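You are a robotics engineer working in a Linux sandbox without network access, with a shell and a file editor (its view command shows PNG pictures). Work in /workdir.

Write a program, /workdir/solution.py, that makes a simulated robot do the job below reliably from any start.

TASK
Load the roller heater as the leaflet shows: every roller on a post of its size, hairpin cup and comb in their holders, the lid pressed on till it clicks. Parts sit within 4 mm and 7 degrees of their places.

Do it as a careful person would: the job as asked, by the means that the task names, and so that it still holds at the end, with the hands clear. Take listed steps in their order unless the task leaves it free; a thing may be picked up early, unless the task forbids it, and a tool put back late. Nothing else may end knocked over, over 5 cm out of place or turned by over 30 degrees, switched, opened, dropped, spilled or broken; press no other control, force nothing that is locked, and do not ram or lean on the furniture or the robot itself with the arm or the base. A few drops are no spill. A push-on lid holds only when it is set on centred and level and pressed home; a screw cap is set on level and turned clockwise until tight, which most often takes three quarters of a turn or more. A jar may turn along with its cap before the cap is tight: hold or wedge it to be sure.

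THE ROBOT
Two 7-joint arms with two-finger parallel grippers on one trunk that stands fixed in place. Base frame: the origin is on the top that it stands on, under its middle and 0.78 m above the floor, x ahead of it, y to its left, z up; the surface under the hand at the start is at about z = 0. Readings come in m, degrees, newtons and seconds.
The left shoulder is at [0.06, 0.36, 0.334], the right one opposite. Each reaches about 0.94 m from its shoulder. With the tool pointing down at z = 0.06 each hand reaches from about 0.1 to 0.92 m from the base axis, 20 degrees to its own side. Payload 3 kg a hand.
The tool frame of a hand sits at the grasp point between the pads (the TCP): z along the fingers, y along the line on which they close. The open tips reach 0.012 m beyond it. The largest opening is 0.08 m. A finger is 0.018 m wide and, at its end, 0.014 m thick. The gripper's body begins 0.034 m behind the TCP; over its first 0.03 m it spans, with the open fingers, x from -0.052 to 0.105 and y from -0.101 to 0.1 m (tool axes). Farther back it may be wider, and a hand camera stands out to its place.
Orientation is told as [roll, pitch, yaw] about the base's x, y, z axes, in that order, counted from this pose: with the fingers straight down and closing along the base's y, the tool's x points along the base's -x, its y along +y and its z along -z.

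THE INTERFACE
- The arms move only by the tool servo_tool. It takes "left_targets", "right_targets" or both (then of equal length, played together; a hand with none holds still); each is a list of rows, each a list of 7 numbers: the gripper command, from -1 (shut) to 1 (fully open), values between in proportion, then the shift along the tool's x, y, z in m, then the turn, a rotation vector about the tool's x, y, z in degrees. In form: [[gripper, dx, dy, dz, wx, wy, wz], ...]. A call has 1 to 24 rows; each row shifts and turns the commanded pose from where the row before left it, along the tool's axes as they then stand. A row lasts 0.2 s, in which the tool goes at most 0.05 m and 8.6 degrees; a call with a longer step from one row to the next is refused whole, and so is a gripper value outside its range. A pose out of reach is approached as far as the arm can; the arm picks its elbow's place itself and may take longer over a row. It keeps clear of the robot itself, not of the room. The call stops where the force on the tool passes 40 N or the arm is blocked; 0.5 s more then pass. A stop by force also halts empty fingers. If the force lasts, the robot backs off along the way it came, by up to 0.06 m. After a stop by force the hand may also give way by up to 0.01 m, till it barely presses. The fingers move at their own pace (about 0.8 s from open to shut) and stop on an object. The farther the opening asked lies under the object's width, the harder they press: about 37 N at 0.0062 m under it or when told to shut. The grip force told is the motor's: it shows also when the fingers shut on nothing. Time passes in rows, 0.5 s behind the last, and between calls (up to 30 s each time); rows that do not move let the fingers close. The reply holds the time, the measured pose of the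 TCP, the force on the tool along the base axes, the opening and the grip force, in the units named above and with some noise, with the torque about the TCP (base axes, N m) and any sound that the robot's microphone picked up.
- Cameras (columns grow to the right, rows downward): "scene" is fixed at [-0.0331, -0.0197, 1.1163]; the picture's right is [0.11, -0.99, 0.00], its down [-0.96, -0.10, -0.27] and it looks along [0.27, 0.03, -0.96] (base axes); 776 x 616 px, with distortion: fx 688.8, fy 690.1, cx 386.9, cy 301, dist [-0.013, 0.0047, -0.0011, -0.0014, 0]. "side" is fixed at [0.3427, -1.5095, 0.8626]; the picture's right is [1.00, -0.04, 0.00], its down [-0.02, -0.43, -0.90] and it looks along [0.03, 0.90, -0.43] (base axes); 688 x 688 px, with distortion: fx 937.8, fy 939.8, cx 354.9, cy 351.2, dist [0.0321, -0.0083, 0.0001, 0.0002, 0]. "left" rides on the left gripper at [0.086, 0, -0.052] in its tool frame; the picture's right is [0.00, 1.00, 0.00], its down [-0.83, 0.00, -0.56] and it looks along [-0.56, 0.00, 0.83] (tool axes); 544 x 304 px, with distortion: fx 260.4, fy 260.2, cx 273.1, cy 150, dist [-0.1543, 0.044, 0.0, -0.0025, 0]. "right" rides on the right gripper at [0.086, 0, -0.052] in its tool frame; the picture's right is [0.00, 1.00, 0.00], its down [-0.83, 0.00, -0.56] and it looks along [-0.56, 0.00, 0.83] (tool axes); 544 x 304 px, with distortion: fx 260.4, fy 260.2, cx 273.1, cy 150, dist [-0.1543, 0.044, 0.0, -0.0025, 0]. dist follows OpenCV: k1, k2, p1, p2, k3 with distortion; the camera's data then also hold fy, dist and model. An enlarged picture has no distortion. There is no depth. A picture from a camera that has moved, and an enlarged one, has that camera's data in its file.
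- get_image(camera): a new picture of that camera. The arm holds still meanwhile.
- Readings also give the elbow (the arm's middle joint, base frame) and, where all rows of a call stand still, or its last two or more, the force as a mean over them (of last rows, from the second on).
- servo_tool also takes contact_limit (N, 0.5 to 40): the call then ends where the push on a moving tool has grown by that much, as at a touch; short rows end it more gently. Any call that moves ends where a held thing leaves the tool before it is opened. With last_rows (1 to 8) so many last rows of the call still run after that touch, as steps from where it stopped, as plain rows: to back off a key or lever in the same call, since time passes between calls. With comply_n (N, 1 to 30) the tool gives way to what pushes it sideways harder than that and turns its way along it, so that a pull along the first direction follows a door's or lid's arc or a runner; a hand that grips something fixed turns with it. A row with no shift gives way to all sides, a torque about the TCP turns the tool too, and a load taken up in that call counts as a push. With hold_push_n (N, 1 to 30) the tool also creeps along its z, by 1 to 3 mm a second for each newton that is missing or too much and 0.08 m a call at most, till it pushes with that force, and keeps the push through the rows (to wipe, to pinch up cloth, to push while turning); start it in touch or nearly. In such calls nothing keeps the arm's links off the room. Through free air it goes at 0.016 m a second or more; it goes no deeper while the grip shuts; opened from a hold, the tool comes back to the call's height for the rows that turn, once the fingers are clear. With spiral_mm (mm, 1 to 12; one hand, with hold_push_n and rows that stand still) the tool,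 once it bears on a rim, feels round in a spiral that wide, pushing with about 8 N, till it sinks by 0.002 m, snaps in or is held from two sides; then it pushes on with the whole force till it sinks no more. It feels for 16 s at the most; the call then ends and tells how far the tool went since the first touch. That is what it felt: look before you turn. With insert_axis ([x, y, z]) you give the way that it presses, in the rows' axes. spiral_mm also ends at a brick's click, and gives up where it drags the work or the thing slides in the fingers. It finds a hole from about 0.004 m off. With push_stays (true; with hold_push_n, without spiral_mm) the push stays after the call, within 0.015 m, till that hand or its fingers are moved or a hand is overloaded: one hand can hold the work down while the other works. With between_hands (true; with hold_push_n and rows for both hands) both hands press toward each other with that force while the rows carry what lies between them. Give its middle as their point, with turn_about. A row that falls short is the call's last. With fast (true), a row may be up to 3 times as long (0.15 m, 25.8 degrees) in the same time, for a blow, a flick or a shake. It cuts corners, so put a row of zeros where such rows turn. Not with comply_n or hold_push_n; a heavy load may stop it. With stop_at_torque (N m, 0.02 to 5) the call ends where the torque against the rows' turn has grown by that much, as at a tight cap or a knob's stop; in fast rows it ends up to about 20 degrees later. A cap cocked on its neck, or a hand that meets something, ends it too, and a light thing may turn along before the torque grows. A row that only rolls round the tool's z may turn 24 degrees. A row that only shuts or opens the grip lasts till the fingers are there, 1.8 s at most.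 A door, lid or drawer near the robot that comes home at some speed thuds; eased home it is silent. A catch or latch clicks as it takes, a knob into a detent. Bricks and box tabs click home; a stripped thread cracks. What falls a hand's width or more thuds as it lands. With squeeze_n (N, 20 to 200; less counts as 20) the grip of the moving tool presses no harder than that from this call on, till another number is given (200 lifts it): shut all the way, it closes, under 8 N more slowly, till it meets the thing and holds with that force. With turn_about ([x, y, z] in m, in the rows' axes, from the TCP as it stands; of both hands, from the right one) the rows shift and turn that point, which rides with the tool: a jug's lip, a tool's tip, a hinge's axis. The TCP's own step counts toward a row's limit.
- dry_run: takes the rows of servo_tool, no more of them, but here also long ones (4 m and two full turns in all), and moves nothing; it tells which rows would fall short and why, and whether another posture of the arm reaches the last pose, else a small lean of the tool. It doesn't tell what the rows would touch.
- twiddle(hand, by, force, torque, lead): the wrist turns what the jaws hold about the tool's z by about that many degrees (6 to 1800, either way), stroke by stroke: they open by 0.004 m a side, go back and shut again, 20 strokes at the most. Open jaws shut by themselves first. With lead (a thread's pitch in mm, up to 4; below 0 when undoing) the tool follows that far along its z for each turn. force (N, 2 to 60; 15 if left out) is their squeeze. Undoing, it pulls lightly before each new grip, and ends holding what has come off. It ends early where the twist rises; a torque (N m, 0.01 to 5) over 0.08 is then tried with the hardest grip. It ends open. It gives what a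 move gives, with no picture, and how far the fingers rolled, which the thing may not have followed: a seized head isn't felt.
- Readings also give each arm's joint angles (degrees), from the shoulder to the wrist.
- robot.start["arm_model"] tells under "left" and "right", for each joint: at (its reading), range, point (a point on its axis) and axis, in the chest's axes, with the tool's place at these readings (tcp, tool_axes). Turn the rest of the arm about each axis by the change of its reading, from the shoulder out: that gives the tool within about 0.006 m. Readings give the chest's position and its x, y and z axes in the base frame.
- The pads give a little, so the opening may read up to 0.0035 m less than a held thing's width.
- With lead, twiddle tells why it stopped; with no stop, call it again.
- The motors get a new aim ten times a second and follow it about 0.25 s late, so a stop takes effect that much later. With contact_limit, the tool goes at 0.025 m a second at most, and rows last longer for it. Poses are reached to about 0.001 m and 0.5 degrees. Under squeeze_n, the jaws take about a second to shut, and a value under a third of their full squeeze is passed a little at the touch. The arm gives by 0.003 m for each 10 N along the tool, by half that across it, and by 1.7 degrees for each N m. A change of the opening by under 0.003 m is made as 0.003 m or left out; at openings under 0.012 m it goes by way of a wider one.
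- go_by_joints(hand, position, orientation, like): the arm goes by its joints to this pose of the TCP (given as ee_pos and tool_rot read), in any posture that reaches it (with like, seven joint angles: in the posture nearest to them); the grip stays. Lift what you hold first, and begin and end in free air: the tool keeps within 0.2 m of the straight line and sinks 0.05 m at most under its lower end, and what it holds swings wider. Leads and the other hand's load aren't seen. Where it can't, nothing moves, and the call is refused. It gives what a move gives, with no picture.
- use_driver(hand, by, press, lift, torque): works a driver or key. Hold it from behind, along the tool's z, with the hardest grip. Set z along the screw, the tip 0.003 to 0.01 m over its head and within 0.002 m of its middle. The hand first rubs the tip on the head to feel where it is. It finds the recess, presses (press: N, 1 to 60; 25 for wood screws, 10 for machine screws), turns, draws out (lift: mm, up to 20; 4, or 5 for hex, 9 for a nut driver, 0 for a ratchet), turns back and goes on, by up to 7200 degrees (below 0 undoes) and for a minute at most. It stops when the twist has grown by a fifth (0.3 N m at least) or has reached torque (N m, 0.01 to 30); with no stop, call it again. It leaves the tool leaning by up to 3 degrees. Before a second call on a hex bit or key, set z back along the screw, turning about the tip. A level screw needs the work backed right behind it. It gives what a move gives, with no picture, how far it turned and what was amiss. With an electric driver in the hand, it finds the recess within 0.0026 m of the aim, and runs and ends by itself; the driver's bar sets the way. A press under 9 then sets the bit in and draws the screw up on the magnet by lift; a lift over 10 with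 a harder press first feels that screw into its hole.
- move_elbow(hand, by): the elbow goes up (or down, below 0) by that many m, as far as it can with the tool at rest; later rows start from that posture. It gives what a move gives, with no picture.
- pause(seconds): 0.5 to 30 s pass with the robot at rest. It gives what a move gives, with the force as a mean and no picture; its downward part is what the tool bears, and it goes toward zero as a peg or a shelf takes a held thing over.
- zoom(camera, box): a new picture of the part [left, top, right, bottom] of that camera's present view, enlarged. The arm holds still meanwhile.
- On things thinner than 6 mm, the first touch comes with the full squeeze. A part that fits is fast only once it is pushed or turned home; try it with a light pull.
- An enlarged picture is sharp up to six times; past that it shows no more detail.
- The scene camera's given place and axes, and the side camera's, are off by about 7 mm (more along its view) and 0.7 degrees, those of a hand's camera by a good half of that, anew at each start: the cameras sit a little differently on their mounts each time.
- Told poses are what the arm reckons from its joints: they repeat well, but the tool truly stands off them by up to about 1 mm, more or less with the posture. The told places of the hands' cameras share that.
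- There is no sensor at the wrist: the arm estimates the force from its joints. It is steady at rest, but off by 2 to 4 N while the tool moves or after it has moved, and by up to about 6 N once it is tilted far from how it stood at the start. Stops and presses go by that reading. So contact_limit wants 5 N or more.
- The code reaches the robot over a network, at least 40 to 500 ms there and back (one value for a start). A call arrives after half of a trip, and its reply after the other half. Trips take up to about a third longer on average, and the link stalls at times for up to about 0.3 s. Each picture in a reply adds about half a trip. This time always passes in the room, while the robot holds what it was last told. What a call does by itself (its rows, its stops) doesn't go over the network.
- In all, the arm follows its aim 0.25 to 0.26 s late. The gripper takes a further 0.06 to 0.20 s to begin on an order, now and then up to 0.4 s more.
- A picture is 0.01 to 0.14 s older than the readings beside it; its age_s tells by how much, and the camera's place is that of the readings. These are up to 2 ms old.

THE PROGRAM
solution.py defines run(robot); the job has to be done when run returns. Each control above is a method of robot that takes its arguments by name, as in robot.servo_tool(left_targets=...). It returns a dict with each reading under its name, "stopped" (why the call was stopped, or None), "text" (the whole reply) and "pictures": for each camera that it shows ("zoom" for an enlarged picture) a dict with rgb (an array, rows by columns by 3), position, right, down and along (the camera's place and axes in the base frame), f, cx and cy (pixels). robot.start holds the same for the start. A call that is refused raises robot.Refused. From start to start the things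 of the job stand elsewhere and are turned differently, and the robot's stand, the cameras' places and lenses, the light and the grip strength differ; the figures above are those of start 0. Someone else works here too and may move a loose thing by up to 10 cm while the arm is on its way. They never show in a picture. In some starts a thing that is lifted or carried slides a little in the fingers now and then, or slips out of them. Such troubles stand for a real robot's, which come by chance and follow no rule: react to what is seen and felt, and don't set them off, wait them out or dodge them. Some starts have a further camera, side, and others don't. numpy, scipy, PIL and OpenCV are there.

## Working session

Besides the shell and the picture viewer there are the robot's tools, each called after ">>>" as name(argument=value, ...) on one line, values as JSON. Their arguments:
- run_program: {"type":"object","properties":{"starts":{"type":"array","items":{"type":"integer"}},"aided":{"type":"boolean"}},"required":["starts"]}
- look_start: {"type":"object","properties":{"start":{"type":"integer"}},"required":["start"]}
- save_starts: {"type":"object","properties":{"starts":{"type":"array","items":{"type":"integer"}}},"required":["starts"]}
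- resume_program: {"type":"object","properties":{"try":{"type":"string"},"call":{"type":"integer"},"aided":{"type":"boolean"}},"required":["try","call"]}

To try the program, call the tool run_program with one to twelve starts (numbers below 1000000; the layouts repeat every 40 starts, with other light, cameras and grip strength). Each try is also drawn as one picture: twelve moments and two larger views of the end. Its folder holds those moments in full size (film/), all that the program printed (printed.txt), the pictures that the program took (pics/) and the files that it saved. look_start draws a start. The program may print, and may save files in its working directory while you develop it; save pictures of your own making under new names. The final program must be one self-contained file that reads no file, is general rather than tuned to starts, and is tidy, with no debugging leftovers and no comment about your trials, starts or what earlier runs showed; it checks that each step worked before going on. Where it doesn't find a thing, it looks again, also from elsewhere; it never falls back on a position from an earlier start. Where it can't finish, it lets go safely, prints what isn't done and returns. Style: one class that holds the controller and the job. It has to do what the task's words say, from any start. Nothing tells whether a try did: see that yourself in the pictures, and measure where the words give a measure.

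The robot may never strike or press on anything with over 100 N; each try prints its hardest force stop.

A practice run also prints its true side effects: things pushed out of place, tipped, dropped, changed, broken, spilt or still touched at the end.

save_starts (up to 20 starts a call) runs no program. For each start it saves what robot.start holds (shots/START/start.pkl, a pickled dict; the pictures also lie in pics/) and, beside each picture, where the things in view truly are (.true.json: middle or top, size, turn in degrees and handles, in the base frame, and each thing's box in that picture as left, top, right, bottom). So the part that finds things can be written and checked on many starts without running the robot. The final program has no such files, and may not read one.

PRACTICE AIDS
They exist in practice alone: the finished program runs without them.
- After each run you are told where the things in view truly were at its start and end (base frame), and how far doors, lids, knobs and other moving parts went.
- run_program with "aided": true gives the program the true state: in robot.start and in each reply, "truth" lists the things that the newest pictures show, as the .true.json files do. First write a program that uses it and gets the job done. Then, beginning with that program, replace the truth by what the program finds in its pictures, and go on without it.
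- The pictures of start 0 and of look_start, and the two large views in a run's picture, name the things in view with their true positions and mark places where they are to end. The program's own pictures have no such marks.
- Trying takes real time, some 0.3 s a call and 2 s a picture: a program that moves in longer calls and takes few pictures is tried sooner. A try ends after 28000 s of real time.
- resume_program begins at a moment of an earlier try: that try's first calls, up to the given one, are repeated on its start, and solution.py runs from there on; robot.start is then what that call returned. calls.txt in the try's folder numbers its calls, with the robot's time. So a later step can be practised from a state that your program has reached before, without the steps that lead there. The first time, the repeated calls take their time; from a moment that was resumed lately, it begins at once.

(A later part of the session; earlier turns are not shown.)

>>> run_program(starts=[324,326,341,342,300,301,302,303,305,307,308,309])

```text
start 324: the program ran to its end; ended at 746 s after 443 calls; force stops 0; side effects: none; picture: runs/034_start324/film.png
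truly, at the start (base frame, m): roller heater middle [0.283, 0.048, 0.052], turned -90.0 degrees; large hair roller middle [0.199, -0.291, 0.04], turned -90.0 degrees; large hair roller middle [0.27, -0.147, 0.04], turned -90.0 degrees; large hair roller middle [0.342, -0.219, 0.04], turned -90.0 degrees; large hair roller middle [0.414, -0.147, 0.04], turned -90.0 degrees; medium hair roller middle [0.198, -0.147, 0.04], turned -90.0 degrees; medium hair roller middle [0.312, -0.381, 0.04], turned -98.0 degrees; medium hair roller middle [0.414, -0.219, 0.04], turned -90.0 degrees; small hair roller middle [0.198, -0.219, 0.04], turned -90.0 degrees; small hair roller middle [0.27, -0.219, 0.04], turned -90.0 degrees; small hair roller middle [0.252, -0.381, 0.04], turned -47.0 degrees; hairpin cup middle [0.343, -0.291, 0.032], turned -90.0 degrees; setting comb middle [0.198, 0.328, 0.029], turned -90.0 degrees; clear heater lid middle [0.343, 0.35, 0.062], turned -90.0 degrees; leaflet middle [0.61, 0.04, 0.133], turned -90.0 degrees; iron heat dial middle [0.445, -0.485, 0.085], turned to 0.0 degrees (shut 0.0, open 270.0)
truly, at the end (base frame, m): roller heater middle [0.284, 0.048, 0.052], turned -90.0 degrees; large hair roller middle [0.356, 0.08, 0.081], turned 0.0 degrees; large hair roller middle [0.356, 0.14, 0.081], turned -44.0 degrees; large hair roller middle [0.357, -0.045, 0.081], turned -90.0 degrees; large hair roller middle [0.357, 0.018, 0.081], turned -105.0 degrees; medium hair roller middle [0.303, 0.027, 0.081], turned -45.0 degrees; medium hair roller middle [0.302, 0.141, 0.081], turned 8.0 degrees; medium hair roller middle [0.302, 0.084, 0.081], turned 45.0 degrees; small hair roller middle [0.251, 0.083, 0.081], turned -1.0 degrees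; small hair roller middle [0.251, 0.027, 0.081], turned -30.0 degrees; small hair roller middle [0.25, 0.141, 0.081], turned -77.0 degrees; hairpin cup middle [0.277, -0.039, 0.073], turned -120.0 degrees; setting comb middle [0.198, 0.094, 0.063], turned 90.0 degrees; clear heater lid middle [0.306, 0.048, 0.096], turned 90.0 degrees; case lid middle [0.589, -0.85, 0.282], turned to 102.0 degrees (shut 0.0, open 102.0)
truly, parts that move: iron heat dial turns from 0 (shut) to 270 (open) degrees: 0 at the start, 0 to 0 on the way, 0 at the end; case lid turns from 0 (shut) to 102 (open) degrees: 102 at the start, 102 to 102 on the way, 102 at the end
Setback: the medium part is not as it was
Setback: the left hand ended 58 mm from its goal (None)
The heater is loaded and its lid has clicked.

start 326: the program ran to its end; ended at 626 s after 404 calls; force stops 1, the hardest at 40 N; side effects: none; picture: runs/034_start326/film.png
truly, at the start (base frame, m): roller heater middle [0.345, 0.04, 0.052], turned -90.0 degrees; large hair roller middle [0.26, -0.299, 0.04], turned -90.0 degrees; large hair roller middle [0.332, -0.155, 0.04], turned -90.0 degrees; large hair roller middle [0.404, -0.227, 0.04], turned -90.0 degrees; large hair roller middle [0.476, -0.155, 0.04], turned -90.0 degrees; medium hair roller middle [0.171, -0.158, 0.016], turned -98.0 degrees; medium hair roller middle [0.332, -0.388, 0.04], turned -34.0 degrees; medium hair roller middle [0.448, -0.389, 0.04], turned 24.0 degrees; small hair roller middle [0.397, -0.388, 0.04], turned -5.0 degrees; small hair roller middle [0.176, -0.079, 0.012], turned 91.0 degrees; small hair roller middle [0.404, -0.155, 0.04], turned -90.0 degrees; hairpin cup middle [0.404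, -0.299, 0.032], turned -90.0 degrees; setting comb middle [0.26, 0.32, 0.029], turned -90.0 degrees; clear heater lid middle [0.405, 0.342, 0.062], turned -90.0 degrees; leaflet middle [0.66, 0.04, 0.133], turned -90.0 degrees; iron heat dial middle [0.495, -0.485, 0.085], turned to 0.0 degrees (shut 0.0, open 270.0)
truly, at the end (base frame, m): roller heater middle [0.345, 0.04, 0.052], turned -90.0 degrees; large hair roller middle [0.418, -0.054, 0.081], turned -44.0 degrees; large hair roller middle [0.417, 0.134, 0.081], turned -105.0 degrees; large hair roller middle [0.418, 0.01, 0.081], turned -15.0 degrees; large hair roller middle [0.417, 0.071, 0.081], turned -45.0 degrees; medium hair roller middle [0.364, 0.019, 0.081], turned 143.0 degrees; medium hair roller middle [0.363, 0.075, 0.081], turned -4.0 degrees; medium hair roller middle [0.363, 0.133, 0.081], turned 114.0 degrees; small hair roller middle [0.311, 0.133, 0.081], turned 130.0 degrees; small hair roller middle [0.312, 0.019, 0.081], turned -94.0 degrees; small hair roller middle [0.311, 0.076, 0.081], turned -89.0 degrees; hairpin cup middle [0.337, -0.047, 0.073], turned -45.0 degrees; setting comb middle [0.259, 0.084, 0.063], turned -90.0 degrees; clear heater lid middle [0.367, 0.04, 0.096], turned 90.0 degrees; case lid middle [0.639, -0.85, 0.282], turned to 102.0 degrees (shut 0.0, open 102.0)
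truly, parts that move: iron heat dial turns from 0 (shut) to 270 (open) degrees: 0 at the start, 0 to 0 on the way, 0 at the end; case lid turns from 0 (shut) to 102 (open) degrees: 102 at the start, 102 to 102 on the way, 102 at the end
The heater is loaded and its lid has clicked.

start 341: the program ran to its end; ended at 659 s after 400 calls; force stops 0; side effects: none; picture: runs/034_start341/film.png
truly, at the start (base frame, m): roller heater middle [0.295, 0.04, 0.052], turned -90.0 degrees; large hair roller middle [0.263, -0.347, 0.04], turned -159.0 degrees; large hair roller middle [0.282, -0.155, 0.04], turned -90.0 degrees; large hair roller middle [0.354, -0.227, 0.04], turned -90.0 degrees; large hair roller middle [0.426, -0.155, 0.04], turned -90.0 degrees; medium hair roller middle [0.21, -0.155, 0.04], turned -90.0 degrees; medium hair roller middle [0.282, -0.299, 0.04], turned -90.0 degrees; medium hair roller middle [0.426, -0.227, 0.04], turned -90.0 degrees; small hair roller middle [0.192, -0.392, 0.04], turned -127.0 degrees; small hair roller middle [0.146, -0.193, 0.031], turned -121.0 degrees; small hair roller middle [0.354, -0.155, 0.04], turned -90.0 degrees; hairpin cup middle [0.354, -0.299, 0.032], turned -90.0 degrees; setting comb middle [0.21, 0.32, 0.029], turned -90.0 degrees; clear heater lid middle [0.355, 0.342, 0.062], turned -90.0 degrees; leaflet middle [0.61, 0.04, 0.133], turned -90.0 degrees; iron heat dial middle [0.445, -0.485, 0.085], turned to 0.0 degrees (shut 0.0, open 270.0)
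truly, at the end (base frame, m): roller heater middle [0.295, 0.04, 0.052], turned -90.0 degrees; large hair roller middle [0.367, 0.071, 0.081], turned -99.0 degrees; large hair roller middle [0.367, 0.133, 0.081], turned -30.0 degrees; large hair roller middle [0.368, 0.009, 0.081], turned -89.0 degrees; large hair roller middle [0.367, -0.053, 0.081], turned -90.0 degrees; medium hair roller middle [0.312, 0.133, 0.081], turned 30.0 degrees; medium hair roller middle [0.313, 0.018, 0.081], turned -30.0 degrees; medium hair roller middle [0.312, 0.076, 0.081], turned 45.0 degrees; small hair roller middle [0.262, 0.02, 0.081], turned 159.0 degrees; small hair roller middle [0.263, 0.076, 0.081], turned -16.0 degrees; small hair roller middle [0.261, 0.133, 0.081], turned -89.0 degrees; hairpin cup middle [0.287, -0.045, 0.073], turned -105.0 degrees; setting comb middle [0.209, 0.086, 0.063], turned 90.0 degrees; clear heater lid middle [0.317, 0.04, 0.096], turned 90.0 degrees; case lid middle [0.589, -0.85, 0.282], turned to 102.0 degrees (shut 0.0, open 102.0)
truly, parts that move: iron heat dial turns from 0 (shut) to 270 (open) degrees: 0 at the start, 0 to 0 on the way, 0 at the end; case lid turns from 0 (shut) to 102 (open) degrees: 102 at the start, 102 to 102 on the way, 102 at the end; left hasp turns from 0 (shut) to 100 (open) degrees: 100 at the start, 100 to 100 on the way, 100 at the end
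The heater is loaded and its lid has clicked.

start 342: the program ran to its end; ended at 859 s after 460 calls; force stops 0; side effects: none; picture: runs/034_start342/film.png
truly, at the start (base frame, m): roller heater middle [0.295, 0.04, 0.052], turned -90.0 degrees; large hair roller middle [0.111, -0.222, 0.02], turned 85.0 degrees; large hair roller middle [0.282, -0.155, 0.04], turned -90.0 degrees; large hair roller middle [0.354, -0.227, 0.04], turned -90.0 degrees; large hair roller middle [0.426, -0.155, 0.04], turned -90.0 degrees; medium hair roller middle [0.21, -0.155, 0.04], turned -90.0 degrees; medium hair roller middle [0.282, -0.299, 0.04], turned -90.0 degrees; medium hair roller middle [0.426, -0.227, 0.04], turned -90.0 degrees; small hair roller middle [0.122, -0.094, 0.012], turned 91.0 degrees; small hair roller middle [0.282, -0.227, 0.04], turned -90.0 degrees; small hair roller middle [0.354, -0.155, 0.04], turned -90.0 degrees; hairpin cup middle [0.354, -0.299, 0.032], turned -90.0 degrees; setting comb middle [0.21, 0.32, 0.029], turned -90.0 degrees; clear heater lid middle [0.355, 0.342, 0.062], turned -90.0 degrees; leaflet middle [0.61, 0.04, 0.133], turned -90.0 degrees; iron heat dial middle [0.445, -0.485, 0.085], turned to 0.0 degrees (shut 0.0, open 270.0)
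truly, at the end (base frame, m): roller heater middle [0.295, 0.04, 0.052], turned -90.0 degrees; large hair roller middle [0.367, -0.053, 0.081], turned 82.0 degrees; large hair roller middle [0.368, 0.134, 0.081], turned -29.0 degrees; large hair roller middle [0.368, 0.009, 0.081], turned -74.0 degrees; large hair roller middle [0.367, 0.072, 0.081], turned -30.0 degrees; medium hair roller middle [0.313, 0.076, 0.081], turned -15.0 degrees; medium hair roller middle [0.314, 0.019, 0.081], turned -32.0 degrees; medium hair roller middle [0.313, 0.134, 0.081], turned -60.0 degrees; small hair roller middle [0.263, 0.019, 0.081], turned -175.0 degrees; small hair roller middle [0.262, 0.076, 0.081], turned -30.0 degrees; small hair roller middle [0.262, 0.134, 0.081], turned 31.0 degrees; hairpin cup middle [0.288, -0.046, 0.073], turned -105.0 degrees; setting comb middle [0.209, 0.086, 0.063], turned 90.0 degrees; clear heater lid middle [0.317, 0.04, 0.096], turned 90.0 degrees; case lid middle [0.589, -0.85, 0.282], turned to 102.0 degrees (shut 0.0, open 102.0)
truly, parts that move: iron heat dial turns from 0 (shut) to 270 (open) degrees: 0 at the start, 0 to 0 on the way, 0 at the end; case lid turns from 0 (shut) to 102 (open) degrees: 102 at the start, 102 to 102 on the way, 102 at the end; left hasp turns from 0 (shut) to 100 (open) degrees: 100 at the start, 100 to 100 on the way, 100 at the end
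Setback: the medium part is not as it was
The heater is loaded and its lid has clicked.

start 300: the program ran to its end; ended at 605 s after 390 calls; force stops 0; side effects: none; picture: runs/034_start300/film.png
truly, at the start (base frame, m): roller heater middle [0.345, 0.09, 0.052], turned -90.0 degrees; large hair roller middle [0.26, -0.249, 0.04], turned -90.0 degrees; large hair roller middle [0.332, -0.105, 0.04], turned -90.0 degrees; large hair roller middle [0.404, -0.177, 0.04], turned -90.0 degrees; large hair roller middle [0.476, -0.105, 0.04], turned -90.0 degrees; medium hair roller middle [0.26, -0.105, 0.04], turned -90.0 degrees; medium hair roller middle [0.242, -0.343, 0.04], turned -11.0 degrees; medium hair roller middle [0.476, -0.177, 0.04], turned -90.0 degrees; small hair roller middle [0.196, -0.119, 0.031], turned -178.0 degrees; small hair roller middle [0.332, -0.177, 0.04], turned -90.0 degrees; small hair roller middle [0.404, -0.105, 0.04], turned -90.0 degrees; hairpin cup middle [0.404, -0.249, 0.032], turned -90.0 degrees; setting comb middle [0.26, 0.37, 0.029], turned -90.0 degrees; clear heater lid middle [0.405, 0.392, 0.062], turned -90.0 degrees; iron heat dial middle [0.495, -0.435, 0.085], turned to 0.0 degrees (shut 0.0, open 270.0); leaflet middle [0.66, 0.09, 0.133], turned -90.0 degrees
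truly, at the end (base frame, m): roller heater middle [0.345, 0.09, 0.052], turned -90.0 degrees; large hair roller middle [0.416, 0.121, 0.081], turned -60.0 degrees; large hair roller middle [0.417, 0.183, 0.081], turned -60.0 degrees; large hair roller middle [0.417, 0.059, 0.081], turned -90.0 degrees; large hair roller middle [0.418, -0.003, 0.081], turned -30.0 degrees; medium hair roller middle [0.362, 0.182, 0.081], turned -15.0 degrees; medium hair roller middle [0.362, 0.069, 0.081], turned 108.0 degrees; medium hair roller middle [0.363, 0.126, 0.081], turned 45.0 degrees; small hair roller middle [0.312, 0.125, 0.081], turned -103.0 degrees; small hair roller middle [0.311, 0.069, 0.081], turned -30.0 degrees; small hair roller middle [0.313, 0.183, 0.081], turned -89.0 degrees; hairpin cup middle [0.337, 0.003, 0.073], turned -90.0 degrees; setting comb middle [0.258, 0.136, 0.063], turned -90.0 degrees; clear heater lid middle [0.367, 0.09, 0.096], turned 90.0 degrees; case lid middle [0.639, -0.8, 0.282], turned to 102.0 degrees (shut 0.0, open 102.0)
truly, parts that move: iron heat dial turns from 0 (shut) to 270 (open) degrees: 0 at the start, 0 to 0 on the way, 0 at the end; case lid turns from 0 (shut) to 102 (open) degrees: 102 at the start, 102 to 102 on the way, 102 at the end
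Setback: the large part is not as it was
The heater is loaded and its lid has clicked.

start 301: the program ran to its end; ended at 657 s after 401 calls; force stops 0; side effects: none; picture: runs/034_start301/film.png
truly, at the start (base frame, m): roller heater middle [0.295, 0.04, 0.052], turned -90.0 degrees; large hair roller middle [0.267, -0.334, 0.04], turned 163.0 degrees; large hair roller middle [0.282, -0.155, 0.04], turned -90.0 degrees; large hair roller middle [0.354, -0.227, 0.04], turned -90.0 degrees; large hair roller middle [0.426, -0.155, 0.04], turned -90.0 degrees; medium hair roller middle [0.21, -0.155, 0.04], turned -90.0 degrees; medium hair roller middle [0.283, -0.298, 0.04], turned -89.0 degrees; medium hair roller middle [0.426, -0.227, 0.04], turned -90.0 degrees; small hair roller middle [0.192, -0.392, 0.04], turned -127.0 degrees; small hair roller middle [0.146, -0.193, 0.031], turned -121.0 degrees; small hair roller middle [0.354, -0.155, 0.04], turned -90.0 degrees; hairpin cup middle [0.354, -0.299, 0.032], turned -90.0 degrees; setting comb middle [0.21, 0.32, 0.029], turned -90.0 degrees; clear heater lid middle [0.355, 0.342, 0.062], turned -90.0 degrees; leaflet middle [0.61, 0.04, 0.133], turned -90.0 degrees; iron heat dial middle [0.445, -0.485, 0.085], turned to 0.0 degrees (shut 0.0, open 270.0)
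truly, at the end (base frame, m): roller heater middle [0.295, 0.04, 0.052], turned -90.0 degrees; large hair roller middle [0.368, -0.053, 0.081], turned -122.0 degrees; large hair roller middle [0.368, 0.133, 0.081], turned -90.0 degrees; large hair roller middle [0.368, 0.071, 0.081], turned -74.0 degrees; large hair roller middle [0.368, 0.01, 0.081], turned -105.0 degrees; medium hair roller middle [0.314, 0.133, 0.081], turned 15.0 degrees; medium hair roller middle [0.314, 0.019, 0.081], turned 17.0 degrees; medium hair roller middle [0.314, 0.075, 0.081], turned 45.0 degrees; small hair roller middle [0.262, 0.02, 0.081], turned 157.0 degrees; small hair roller middle [0.263, 0.077, 0.081], turned -16.0 degrees; small hair roller middle [0.263, 0.133, 0.081], turned -89.0 degrees; hairpin cup middle [0.289, -0.046, 0.073], turned -105.0 degrees; setting comb middle [0.21, 0.086, 0.063], turned 90.0 degrees; clear heater lid middle [0.317, 0.04, 0.096], turned -90.0 degrees; case lid middle [0.589, -0.85, 0.282], turned to 102.0 degrees (shut 0.0, open 102.0)
truly, parts that move: iron heat dial turns from 0 (shut) to 270 (open) degrees: 0 at the start, 0 to 0 on the way, 0 at the end; case lid turns from 0 (shut) to 102 (open) degrees: 102 at the start, 102 to 102 on the way, 102 at the end; left hasp turns from 0 (shut) to 100 (open) degrees: 100 at the start, 100 to 100 on the way, 100 at the end
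The heater is loaded and its lid has clicked.

start 302: the program ran to its end; ended at 1036 s after 616 calls; force stops 0; side effects: none; picture: runs/034_start302/film.png
truly, at the start (base frame, m): roller heater middle [0.295, 0.04, 0.052], turned -90.0 degrees; large hair roller middle [0.111, -0.222, 0.02], turned 85.0 degrees; large hair roller middle [0.282, -0.155, 0.04], turned -90.0 degrees; large hair roller middle [0.354, -0.227, 0.04], turned -90.0 degrees; large hair roller middle [0.426, -0.155, 0.04], turned -90.0 degrees; medium hair roller middle [0.21, -0.155, 0.04], turned -90.0 degrees; medium hair roller middle [0.282, -0.299, 0.04], turned -90.0 degrees; medium hair roller middle [0.426, -0.227, 0.04], turned -90.0 degrees; small hair roller middle [0.122, -0.094, 0.012], turned 91.0 degrees; small hair roller middle [0.282, -0.227, 0.04], turned -90.0 degrees; small hair roller middle [0.354, -0.155, 0.04], turned -90.0 degrees; hairpin cup middle [0.354, -0.299, 0.032], turned -90.0 degrees; setting comb middle [0.21, 0.32, 0.029], turned -90.0 degrees; clear heater lid middle [0.355, 0.342, 0.062], turned -90.0 degrees; leaflet middle [0.61, 0.04, 0.133], turned -90.0 degrees; iron heat dial middle [0.445, -0.485, 0.085], turned to 0.0 degrees (shut 0.0, open 270.0)
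truly, at the end (base frame, m): roller heater middle [0.295, 0.04, 0.052], turned -90.0 degrees; large hair roller middle [0.367, -0.053, 0.081], turned -129.0 degrees; large hair roller middle [0.367, 0.133, 0.081], turned -177.0 degrees; large hair roller middle [0.367, 0.009, 0.081], turned -104.0 degrees; large hair roller middle [0.367, 0.072, 0.081], turned -90.0 degrees; medium hair roller middle [0.313, 0.134, 0.081], turned 29.0 degrees; medium hair roller middle [0.313, 0.02, 0.081], turned -30.0 degrees; medium hair roller middle [0.313, 0.077, 0.081], turned 45.0 degrees; small hair roller middle [0.262, 0.02, 0.081], turned -70.0 degrees; small hair roller middle [0.262, 0.077, 0.081], turned -45.0 degrees; small hair roller middle [0.263, 0.133, 0.081], turned -74.0 degrees; hairpin cup middle [0.288, -0.045, 0.073], turned -120.0 degrees; setting comb middle [0.272, 0.262, 0.012], turned -58.0 degrees; clear heater lid middle [0.413, 0.352, 0.062], turned -90.0 degrees; case lid middle [0.589, -0.85, 0.282], turned to 102.0 degrees (shut 0.0, open 102.0)
truly, parts that move: iron heat dial turns from 0 (shut) to 270 (open) degrees: 0 at the start, 0 to 0 on the way, 0 at the end; case lid turns from 0 (shut) to 102 (open) degrees: 102 at the start, 102 to 102 on the way, 102 at the end; left hasp turns from 0 (shut) to 100 (open) degrees: 100 at the start, 100 to 100 on the way, 100 at the end
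Setback: the large part slipped out of the left hand
Setback: the large part slipped out of the left hand
Setback: the comb part slipped out of the right hand
Setback: the comb part is not as it was
Setback: the comb part is not as it was
Setback: the comb part is not as it was
Setback: the comb part is not as it was
Setback: the comb part is not as it was
Setback: the comb part is not as it was
Setback: the comb part is not as it was
Setback: the comb part is not as it was
Setback: the comb part is not as it was
Setback: the comb part is not as it was
Setback: the comb part is not as it was
Not loaded: comb (1), lid (1)

start 303: the program ran to its end; ended at 619 s after 402 calls; force stops 0; side effects: none; picture: runs/034_start303/film.png
truly, at the start (base frame, m): roller heater middle [0.291, 0.0, 0.052], turned -89.0 degrees; large hair roller middle [0.211, -0.34, 0.04], turned -89.0 degrees; large hair roller middle [0.281, -0.195, 0.04], turned -89.0 degrees; large hair roller middle [0.354, -0.266, 0.04], turned -89.0 degrees; large hair roller middle [0.425, -0.193, 0.04], turned -89.0 degrees; medium hair roller middle [0.209, -0.196, 0.04], turned -89.0 degrees; medium hair roller middle [0.283, -0.339, 0.04], turned -89.0 degrees; medium hair roller middle [0.426, -0.265, 0.04], turned -89.0 degrees; small hair roller middle [0.21, -0.268, 0.04], turned -89.0 degrees; small hair roller middle [0.282, -0.267, 0.04], turned -89.0 degrees; small hair roller middle [0.353, -0.194, 0.04], turned -89.0 degrees; hairpin cup middle [0.355, -0.338, 0.032], turned -89.0 degrees; setting comb middle [0.202, 0.279, 0.029], turned -89.0 degrees; clear heater lid middle [0.346, 0.303, 0.062], turned -89.0 degrees; leaflet middle [0.66, -0.01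, 0.133], turned -90.0 degrees; iron heat dial middle [0.495, -0.535, 0.085], turned to 0.0 degrees (shut 0.0, open 270.0)
truly, at the end (base frame, m): roller heater middle [0.291, 0.0, 0.052], turned -89.0 degrees; large hair roller middle [0.363, -0.03, 0.081], turned -14.0 degrees; large hair roller middle [0.365, -0.092, 0.081], turned -73.0 degrees; large hair roller middle [0.362, 0.031, 0.081], turned -73.0 degrees; large hair roller middle [0.361, 0.094, 0.081], turned -103.0 degrees; medium hair roller middle [0.308, -0.021, 0.081], turned -13.0 degrees; medium hair roller middle [0.307, 0.036, 0.081], turned 1.0 degrees; medium hair roller middle [0.307, 0.093, 0.081], turned -88.0 degrees; small hair roller middle [0.257, 0.092, 0.081], turned 1.0 degrees; small hair roller middle [0.256, 0.035, 0.081], turned 1.0 degrees; small hair roller middle [0.257, -0.022, 0.081], turned -58.0 degrees; hairpin cup middle [0.285, -0.086, 0.073], turned -118.0 degrees; setting comb middle [0.204, 0.042, 0.063], turned -89.0 degrees; clear heater lid middle [0.313, 0.0, 0.096], turned -89.0 degrees
truly, parts that move: iron heat dial turns from 0 (shut) to 270 (open) degrees: 0 at the start, 0 to 0 on the way, 0 at the end; left hasp turns from 0 (shut) to 100 (open) degrees: 100 at the start, 100 to 100 on the way, 100 at the end
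The heater is loaded and its lid has clicked.

start 305: the program ran to its end; ended at 779 s after 379 calls; force stops 0; side effects: none; picture: runs/034_start305/film.png
truly, at the start (base frame, m): roller heater middle [0.345, 0.09, 0.052], turned -90.0 degrees; large hair roller middle [0.26, -0.249, 0.04], turned -90.0 degrees; large hair roller middle [0.332, -0.105, 0.04], turned -90.0 degrees; large hair roller middle [0.188, -0.308, 0.035], turned 93.0 degrees; large hair roller middle [0.476, -0.105, 0.04], turned -90.0 degrees; medium hair roller middle [0.26, -0.105, 0.04], turned -90.0 degrees; medium hair roller middle [0.332, -0.249, 0.04], turned -90.0 degrees; medium hair roller middle [0.476, -0.177, 0.04], turned -90.0 degrees; small hair roller middle [0.26, -0.177, 0.04], turned -90.0 degrees; small hair roller middle [0.195, -0.068, 0.031], turned 83.0 degrees; small hair roller middle [0.404, -0.105, 0.04], turned -90.0 degrees; hairpin cup middle [0.404, -0.249, 0.032], turned -90.0 degrees; setting comb middle [0.26, 0.37, 0.029], turned -90.0 degrees; clear heater lid middle [0.405, 0.392, 0.062], turned -90.0 degrees; leaflet middle [0.66, 0.09, 0.133], turned -90.0 degrees; iron heat dial middle [0.495, -0.435, 0.085], turned to 0.0 degrees (shut 0.0, open 270.0)
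truly, at the end (base frame, m): roller heater middle [0.345, 0.09, 0.052], turned -90.0 degrees; large hair roller middle [0.417, 0.12, 0.081], turned -75.0 degrees; large hair roller middle [0.416, 0.184, 0.081], turned -90.0 degrees; large hair roller middle [0.417, -0.003, 0.081], turned 16.0 degrees; large hair roller middle [0.417, 0.06, 0.081], turned -105.0 degrees; medium hair roller middle [0.363, 0.182, 0.081], turned 0.0 degrees; medium hair roller middle [0.363, 0.125, 0.081], turned -15.0 degrees; medium hair roller middle [0.362, 0.069, 0.081], turned 45.0 degrees; small hair roller middle [0.311, 0.069, 0.081], turned -16.0 degrees; small hair roller middle [0.312, 0.127, 0.081], turned 127.0 degrees; small hair roller middle [0.311, 0.183, 0.081], turned -75.0 degrees; hairpin cup middle [0.336, 0.005, 0.073], turned -45.0 degrees; setting comb middle [0.258, 0.136, 0.063], turned -90.0 degrees; clear heater lid middle [0.367, 0.09, 0.096], turned 90.0 degrees; case lid middle [0.639, -0.8, 0.282], turned to 102.0 degrees (shut 0.0, open 102.0)
truly, parts that move: iron heat dial turns from 0 (shut) to 270 (open) degrees: 0 at the start, 0 to 0 on the way, 0 at the end; case lid turns from 0 (shut) to 102 (open) degrees: 102 at the start, 102 to 102 on the way, 102 at the end; left hasp turns from 0 (shut) to 100 (open) degrees: 100 at the start, 100 to 100 on the way, 100 at the end
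The heater is loaded and its lid has clicked.

start 307: the program ran to its end; ended at 744 s after 412 calls; force stops 0; side effects: none; picture: runs/034_start307/film.png
truly, at the start (base frame, m): roller heater middle [0.345, -0.01, 0.052], turned -90.0 degrees; large hair roller middle [0.26, -0.349, 0.04], turned -90.0 degrees; large hair roller middle [0.332, -0.205, 0.04], turned -90.0 degrees; large hair roller middle [0.404, -0.277, 0.04], turned -90.0 degrees; large hair roller middle [0.476, -0.205, 0.04], turned -90.0 degrees; medium hair roller middle [0.372, -0.442, 0.04], turned 22.0 degrees; medium hair roller middle [0.332, -0.349, 0.04], turned -90.0 degrees; medium hair roller middle [0.476, -0.277, 0.04], turned -90.0 degrees; small hair roller middle [0.175, -0.284, 0.012], turned -96.0 degrees; small hair roller middle [0.17, -0.116, 0.012], turned 90.0 degrees; small hair roller middle [0.404, -0.205, 0.04], turned -90.0 degrees; hairpin cup middle [0.404, -0.349, 0.032], turned -90.0 degrees; setting comb middle [0.26, 0.27, 0.029], turned -90.0 degrees; clear heater lid middle [0.405, 0.292, 0.062], turned -90.0 degrees; leaflet middle [0.66, -0.01, 0.133], turned -90.0 degrees; iron heat dial middle [0.495, -0.535, 0.085], turned to 0.0 degrees (shut 0.0, open 270.0)
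truly, at the end (base frame, m): roller heater middle [0.345, -0.01, 0.052], turned -90.0 degrees; large hair roller middle [0.417, -0.041, 0.081], turned -15.0 degrees; large hair roller middle [0.416, 0.083, 0.081], turned -60.0 degrees; large hair roller middle [0.418, 0.021, 0.081], turned -75.0 degrees; large hair roller middle [0.418, -0.104, 0.081], turned -46.0 degrees; medium hair roller middle [0.363, 0.082, 0.081], turned 142.0 degrees; medium hair roller middle [0.363, -0.031, 0.081], turned -16.0 degrees; medium hair roller middle [0.364, 0.027, 0.081], turned -135.0 degrees; small hair roller middle [0.312, -0.031, 0.081], turned -25.0 degrees; small hair roller middle [0.312, 0.025, 0.081], turned 97.0 degrees; small hair roller middle [0.311, 0.082, 0.081], turned -104.0 degrees; hairpin cup middle [0.338, -0.096, 0.073], turned -45.0 degrees; setting comb middle [0.26, 0.034, 0.063], turned -90.0 degrees; clear heater lid middle [0.367, -0.01, 0.096], turned -90.0 degrees
truly, parts that move: iron heat dial turns from 0 (shut) to 270 (open) degrees: 0 at the start, 0 to 0 on the way, 0 at the end
The heater is loaded and its lid has clicked.

start 308: the program ran to its end; ended at 704 s after 417 calls; force stops 0; side effects: none; picture: runs/034_start308/film.png
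truly, at the start (base frame, m): roller heater middle [0.345, 0.14, 0.052], turned -90.0 degrees; large hair roller middle [0.26, -0.199, 0.04], turned -90.0 degrees; large hair roller middle [0.332, -0.055, 0.04], turned -90.0 degrees; large hair roller middle [0.404, -0.127, 0.04], turned -90.0 degrees; large hair roller middle [0.476, -0.055, 0.04], turned -90.0 degrees; medium hair roller middle [0.168, -0.109, 0.016], turned -87.0 degrees; medium hair roller middle [0.358, -0.295, 0.04], turned 161.0 degrees; medium hair roller middle [0.476, -0.127, 0.04], turned -90.0 degrees; small hair roller middle [0.26, -0.127, 0.04], turned -90.0 degrees; small hair roller middle [0.332, -0.127, 0.04], turned -90.0 degrees; small hair roller middle [0.173, -0.017, 0.012], turned -90.0 degrees; hairpin cup middle [0.404, -0.199, 0.032], turned -90.0 degrees; setting comb middle [0.26, 0.42, 0.029], turned -90.0 degrees; clear heater lid middle [0.405, 0.442, 0.062], turned -90.0 degrees; iron heat dial middle [0.495, -0.385, 0.085], turned to 0.0 degrees (shut 0.0, open 270.0); leaflet middle [0.66, 0.14, 0.133], turned -90.0 degrees
truly, at the end (base frame, m): roller heater middle [0.345, 0.14, 0.052], turned -90.0 degrees; large hair roller middle [0.417, 0.233, 0.081], turned -15.0 degrees; large hair roller middle [0.418, 0.172, 0.081], turned -75.0 degrees; large hair roller middle [0.416, 0.047, 0.081], turned -18.0 degrees; large hair roller middle [0.418, 0.108, 0.081], turned -136.0 degrees; medium hair roller middle [0.362, 0.12, 0.081], turned 82.0 degrees; medium hair roller middle [0.363, 0.175, 0.081], turned -155.0 degrees; medium hair roller middle [0.362, 0.233, 0.081], turned 60.0 degrees; small hair roller middle [0.312, 0.118, 0.081], turned -16.0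 degrees; small hair roller middle [0.312, 0.233, 0.081], turned 0.0 degrees; small hair roller middle [0.312, 0.175, 0.081], turned 75.0 degrees; hairpin cup middle [0.337, 0.054, 0.073], turned -45.0 degrees; setting comb middle [0.259, 0.184, 0.063], turned -90.0 degrees; clear heater lid middle [0.367, 0.14, 0.096], turned 90.0 degrees; case lid middle [0.639, -0.75, 0.282], turned to 102.0 degrees (shut 0.0, open 102.0)
truly, parts that move: iron heat dial turns from 0 (shut) to 270 (open) degrees: 0 at the start, 0 to 0 on the way, 0 at the end; case lid turns from 0 (shut) to 102 (open) degrees: 102 at the start, 102 to 102 on the way, 102 at the end
Setback: the large part slipped out of the right hand
The heater is loaded and its lid has clicked.

start 309: the program ran to its end; ended at 614 s after 375 calls; force stops 0; side effects: none; picture: runs/034_start309/film.png
truly, at the start (base frame, m): roller heater middle [0.345, 0.09, 0.052], turned -90.0 degrees; large hair roller middle [0.26, -0.249, 0.04], turned -90.0 degrees; large hair roller middle [0.332, -0.105, 0.04], turned -90.0 degrees; large hair roller middle [0.404, -0.177, 0.04], turned -90.0 degrees; large hair roller middle [0.476, -0.105, 0.04], turned -90.0 degrees; medium hair roller middle [0.26, -0.105, 0.04], turned -90.0 degrees; medium hair roller middle [0.332, -0.249, 0.04], turned -90.0 degrees; medium hair roller middle [0.389, -0.338, 0.04], turned -30.0 degrees; small hair roller middle [0.195, -0.039, 0.031], turned -136.0 degrees; small hair roller middle [0.317, -0.339, 0.04], turned 137.0 degrees; small hair roller middle [0.404, -0.105, 0.04], turned -90.0 degrees; hairpin cup middle [0.404, -0.249, 0.032], turned -90.0 degrees; setting comb middle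 [0.26, 0.37, 0.029], turned -90.0 degrees; clear heater lid middle [0.405, 0.392, 0.062], turned -90.0 degrees; leaflet middle [0.673, 0.089, 0.133], turned -90.0 degrees; iron heat dial middle [0.495, -0.435, 0.085], turned to 0.0 degrees (shut 0.0, open 270.0)
truly, at the end (base frame, m): roller heater middle [0.345, 0.09, 0.052], turned -90.0 degrees; large hair roller middle [0.418, 0.12, 0.081], turned -15.0 degrees; large hair roller middle [0.418, 0.183, 0.081], turned -90.0 degrees; large hair roller middle [0.418, 0.058, 0.081], turned -75.0 degrees; large hair roller middle [0.417, -0.003, 0.081], turned -45.0 degrees; medium hair roller middle [0.364, 0.183, 0.081], turned 0.0 degrees; medium hair roller middle [0.364, 0.125, 0.081], turned -16.0 degrees; medium hair roller middle [0.363, 0.069, 0.081], turned 15.0 degrees; small hair roller middle [0.311, 0.184, 0.081], turned -31.0 degrees; small hair roller middle [0.311, 0.069, 0.081], turned -164.0 degrees; small hair roller middle [0.312, 0.126, 0.081], turned -90.0 degrees; hairpin cup middle [0.336, 0.003, 0.073], turned -45.0 degrees; setting comb middle [0.259, 0.136, 0.063], turned -90.0 degrees; clear heater lid middle [0.367, 0.09, 0.096], turned 90.0 degrees; case lid middle [0.639, -0.8, 0.282], turned to 102.0 degrees (shut 0.0, open 102.0)
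truly, parts that move: iron heat dial turns from 0 (shut) to 270 (open) degrees: 0 at the start, 0 to 0 on the way, 0 at the end; case lid turns from 0 (shut) to 102 (open) degrees: 102 at the start, 102 to 102 on the way, 102 at the end
The heater is loaded and its lid has clicked.
```

View /workdir/runs/034_start302/film.png

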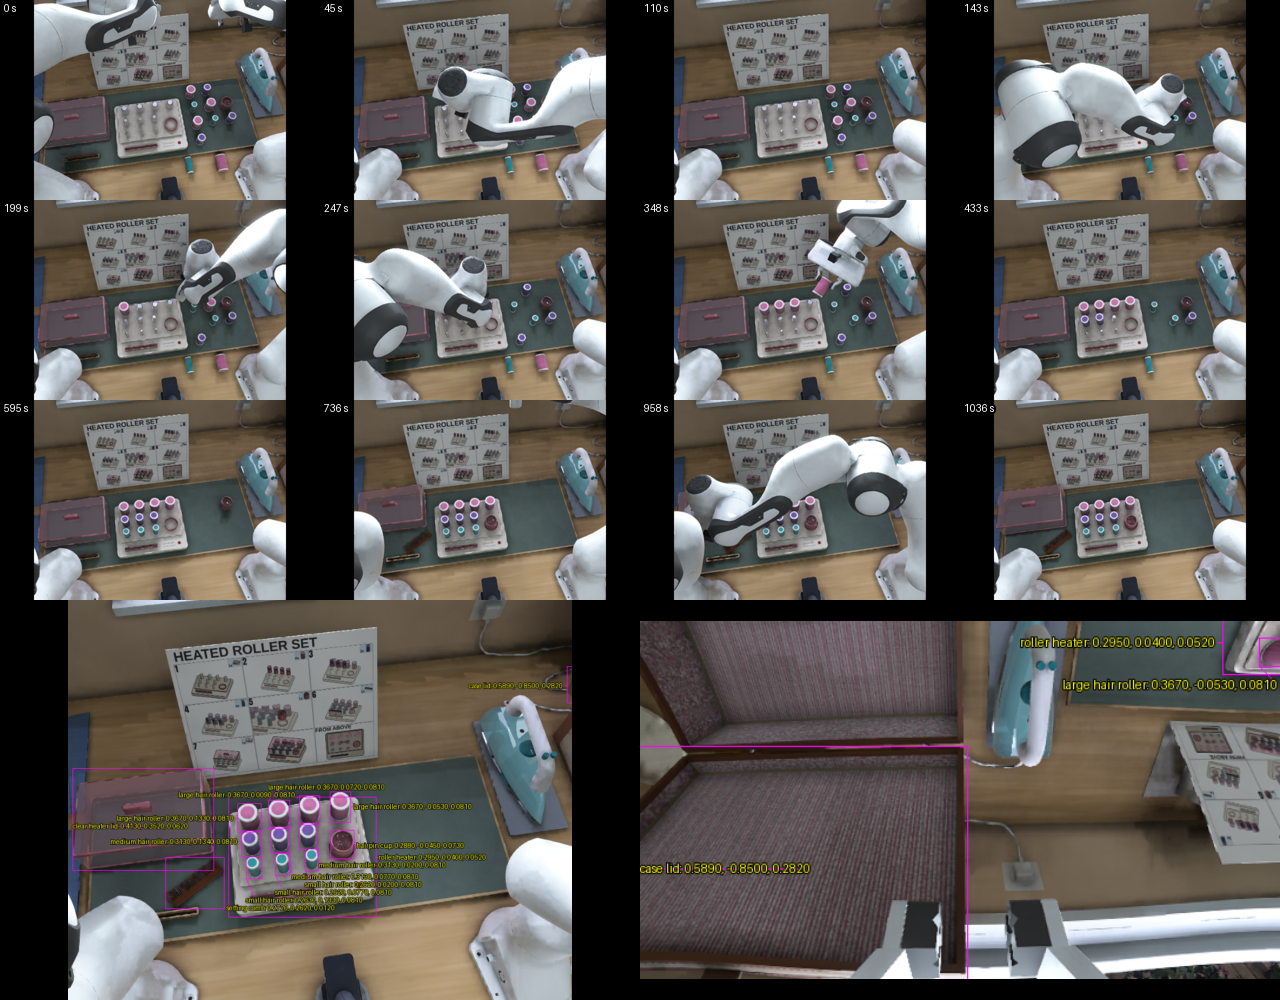

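```bash
cd /workdir; cp solution.py bak/solution_034.py; cat runs/034_start302/printed.txt | head -5; ls runs/034_start302 runs/034_start302/pics | tail -30; grep -c . runs/034_start302/calls.txt; grep -l "comb part slipped" runs/*/log.txt runs/*/printed.txt; echo; cat runs/*/log.txt | grep -oE "the [a-z]+ part slipped" | sort | uniq -c; ls -d runs/*/log.txt | wc -l
```

```text
Setback: the large part slipped out of the left hand
Setback: the large part slipped out of the left hand
Setback: the comb part slipped out of the right hand
Setback: the comb part is not as it was
Setback: the comb part is not as it was
622_zoom.json
622_zoom.png
627_right.json
627_right.png
631_right.json
631_right.png
635_zoom.json
635_zoom.png
636_zoom.json
636_zoom.png
637_zoom.json
637_zoom.png
638_zoom.json
638_zoom.png
642_right.json
642_right.png
647_left.json
647_left.png
650_zoom.json
650_zoom.png
651_zoom.json
651_zoom.png
652_zoom.json
652_zoom.png
653_zoom.json
653_zoom.png
658_right.json
658_right.png
663_right.json
663_right.png
616
runs/034_start302/printed.txt

      2 the cup part slipped
     10 the large part slipped
      3 the lid part slipped
     10 the medium part slipped
     11 the small part slipped
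94
```

```bash
cd /workdir; grep -n "" runs/034_start302/calls.txt | sed -n 425,475p | awk '{printf "%s %s %s; ", $1,$2,$4}'; echo; ls runs/034_start302/pics | grep png | awk -F_ '$1>440 && $1<520' | tr '\n' ' '; python - <<'E'
import cv2,glob,numpy as np,json
fs=sorted(glob.glob('runs/034_start302/pics/*.png'))
sel=[f for f in fs if f.split('/')[-1][:3] in('635','642','647','658','663','631')]
ims=[cv2.imread(f) for f in sel]; print([i.shape for i in ims],sel)
z=[i for f,i in zip(sel,ims) if 'zoom' in f][0]
h=[cv2.resize(i,None,fx=1.2,fy=1.2) for f,i in zip(sel,ims) if 'zoom' not in f][:4]
g=np.vstack([np.hstack(h[:2]),np.hstack(h[2:4])])
z=cv2.resize(z,(g.shape[0],g.shape[0]))
cv2.imwrite('tmp/m0.png',np.hstack([z,g]))
E
```

```text
425:425 685.4 zoom; 426:426 685.5 zoom; 427:427 685.7 zoom; 428:428 690.0 go_by_joints; 429:429 692.7 go_by_joints; 430:430 694.7 go_by_joints; 431:431 695.9 go_by_joints; 432:432 695.9 get_image; 433:433 698.3 servo_tool; 434:434 701.5 go_by_joints; 435:435 702.3 go_by_joints; 436:436 706.0 go_by_joints; 437:437 706.1 get_image; 438:438 706.2 dry_run; 439:439 709.8 servo_tool; 440:440 709.8 get_image; 441:441 711.3 servo_tool; 442:442 712.9 servo_tool; 443:443 714.1 servo_tool; 444:444 715.6 servo_tool; 445:445 717.9 go_by_joints; 446:446 720.3 go_by_joints; 447:447 722.8 go_by_joints; 448:448 725.2 go_by_joints; 449:449 729.1 go_by_joints; 450:450 729.2 zoom; 451:451 729.3 zoom; 452:452 729.4 zoom; 453:453 729.5 zoom; 454:454 733.9 go_by_joints; 455:455 736.0 go_by_joints; 456:456 737.8 go_by_joints; 457:457 737.9 get_image; 458:458 740.2 servo_tool; 459:459 742.6 go_by_joints; 460:460 743.4 go_by_joints; 461:461 747.0 go_by_joints; 462:462 747.1 get_image; 463:463 749.8 go_by_joints; 464:464 752.4 go_by_joints; 465:465 755.6 go_by_joints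; 466:466 755.7 zoom; 467:467 755.8 zoom; 468:468 755.9 zoom; 469:469 756.0 zoom; 470:470 759.6 go_by_joints; 471:471 762.6 go_by_joints; 472:472 764.5 go_by_joints; 473:473 764.6 get_image; 474:474 767.1 servo_tool; 475:475 770.0 go_by_joints; 
441_right.png 447_right.png 451_right.png 465_zoom.png 466_zoom.png 467_zoom.png 468_zoom.png 473_right.png 479_right.png 482_right.png 492_zoom.png 493_zoom.png 494_zoom.png 495_zoom.png 500_right.png 505_right.png 509_zoom.png 510_zoom.png 511_zoom.png 512_zoom.png 516_right.png [(304, 544, 3), (616, 776, 3), (304, 544, 3), (304, 544, 3), (304, 544, 3), (304, 544, 3)] ['runs/034_start302/pics/631_right.png', 'runs/034_start302/pics/635_zoom.png', 'runs/034_start302/pics/642_right.png', 'runs/034_start302/pics/647_left.png', 'runs/034_start302/pics/658_right.png', 'runs/034_start302/pics/663_right.png']
```

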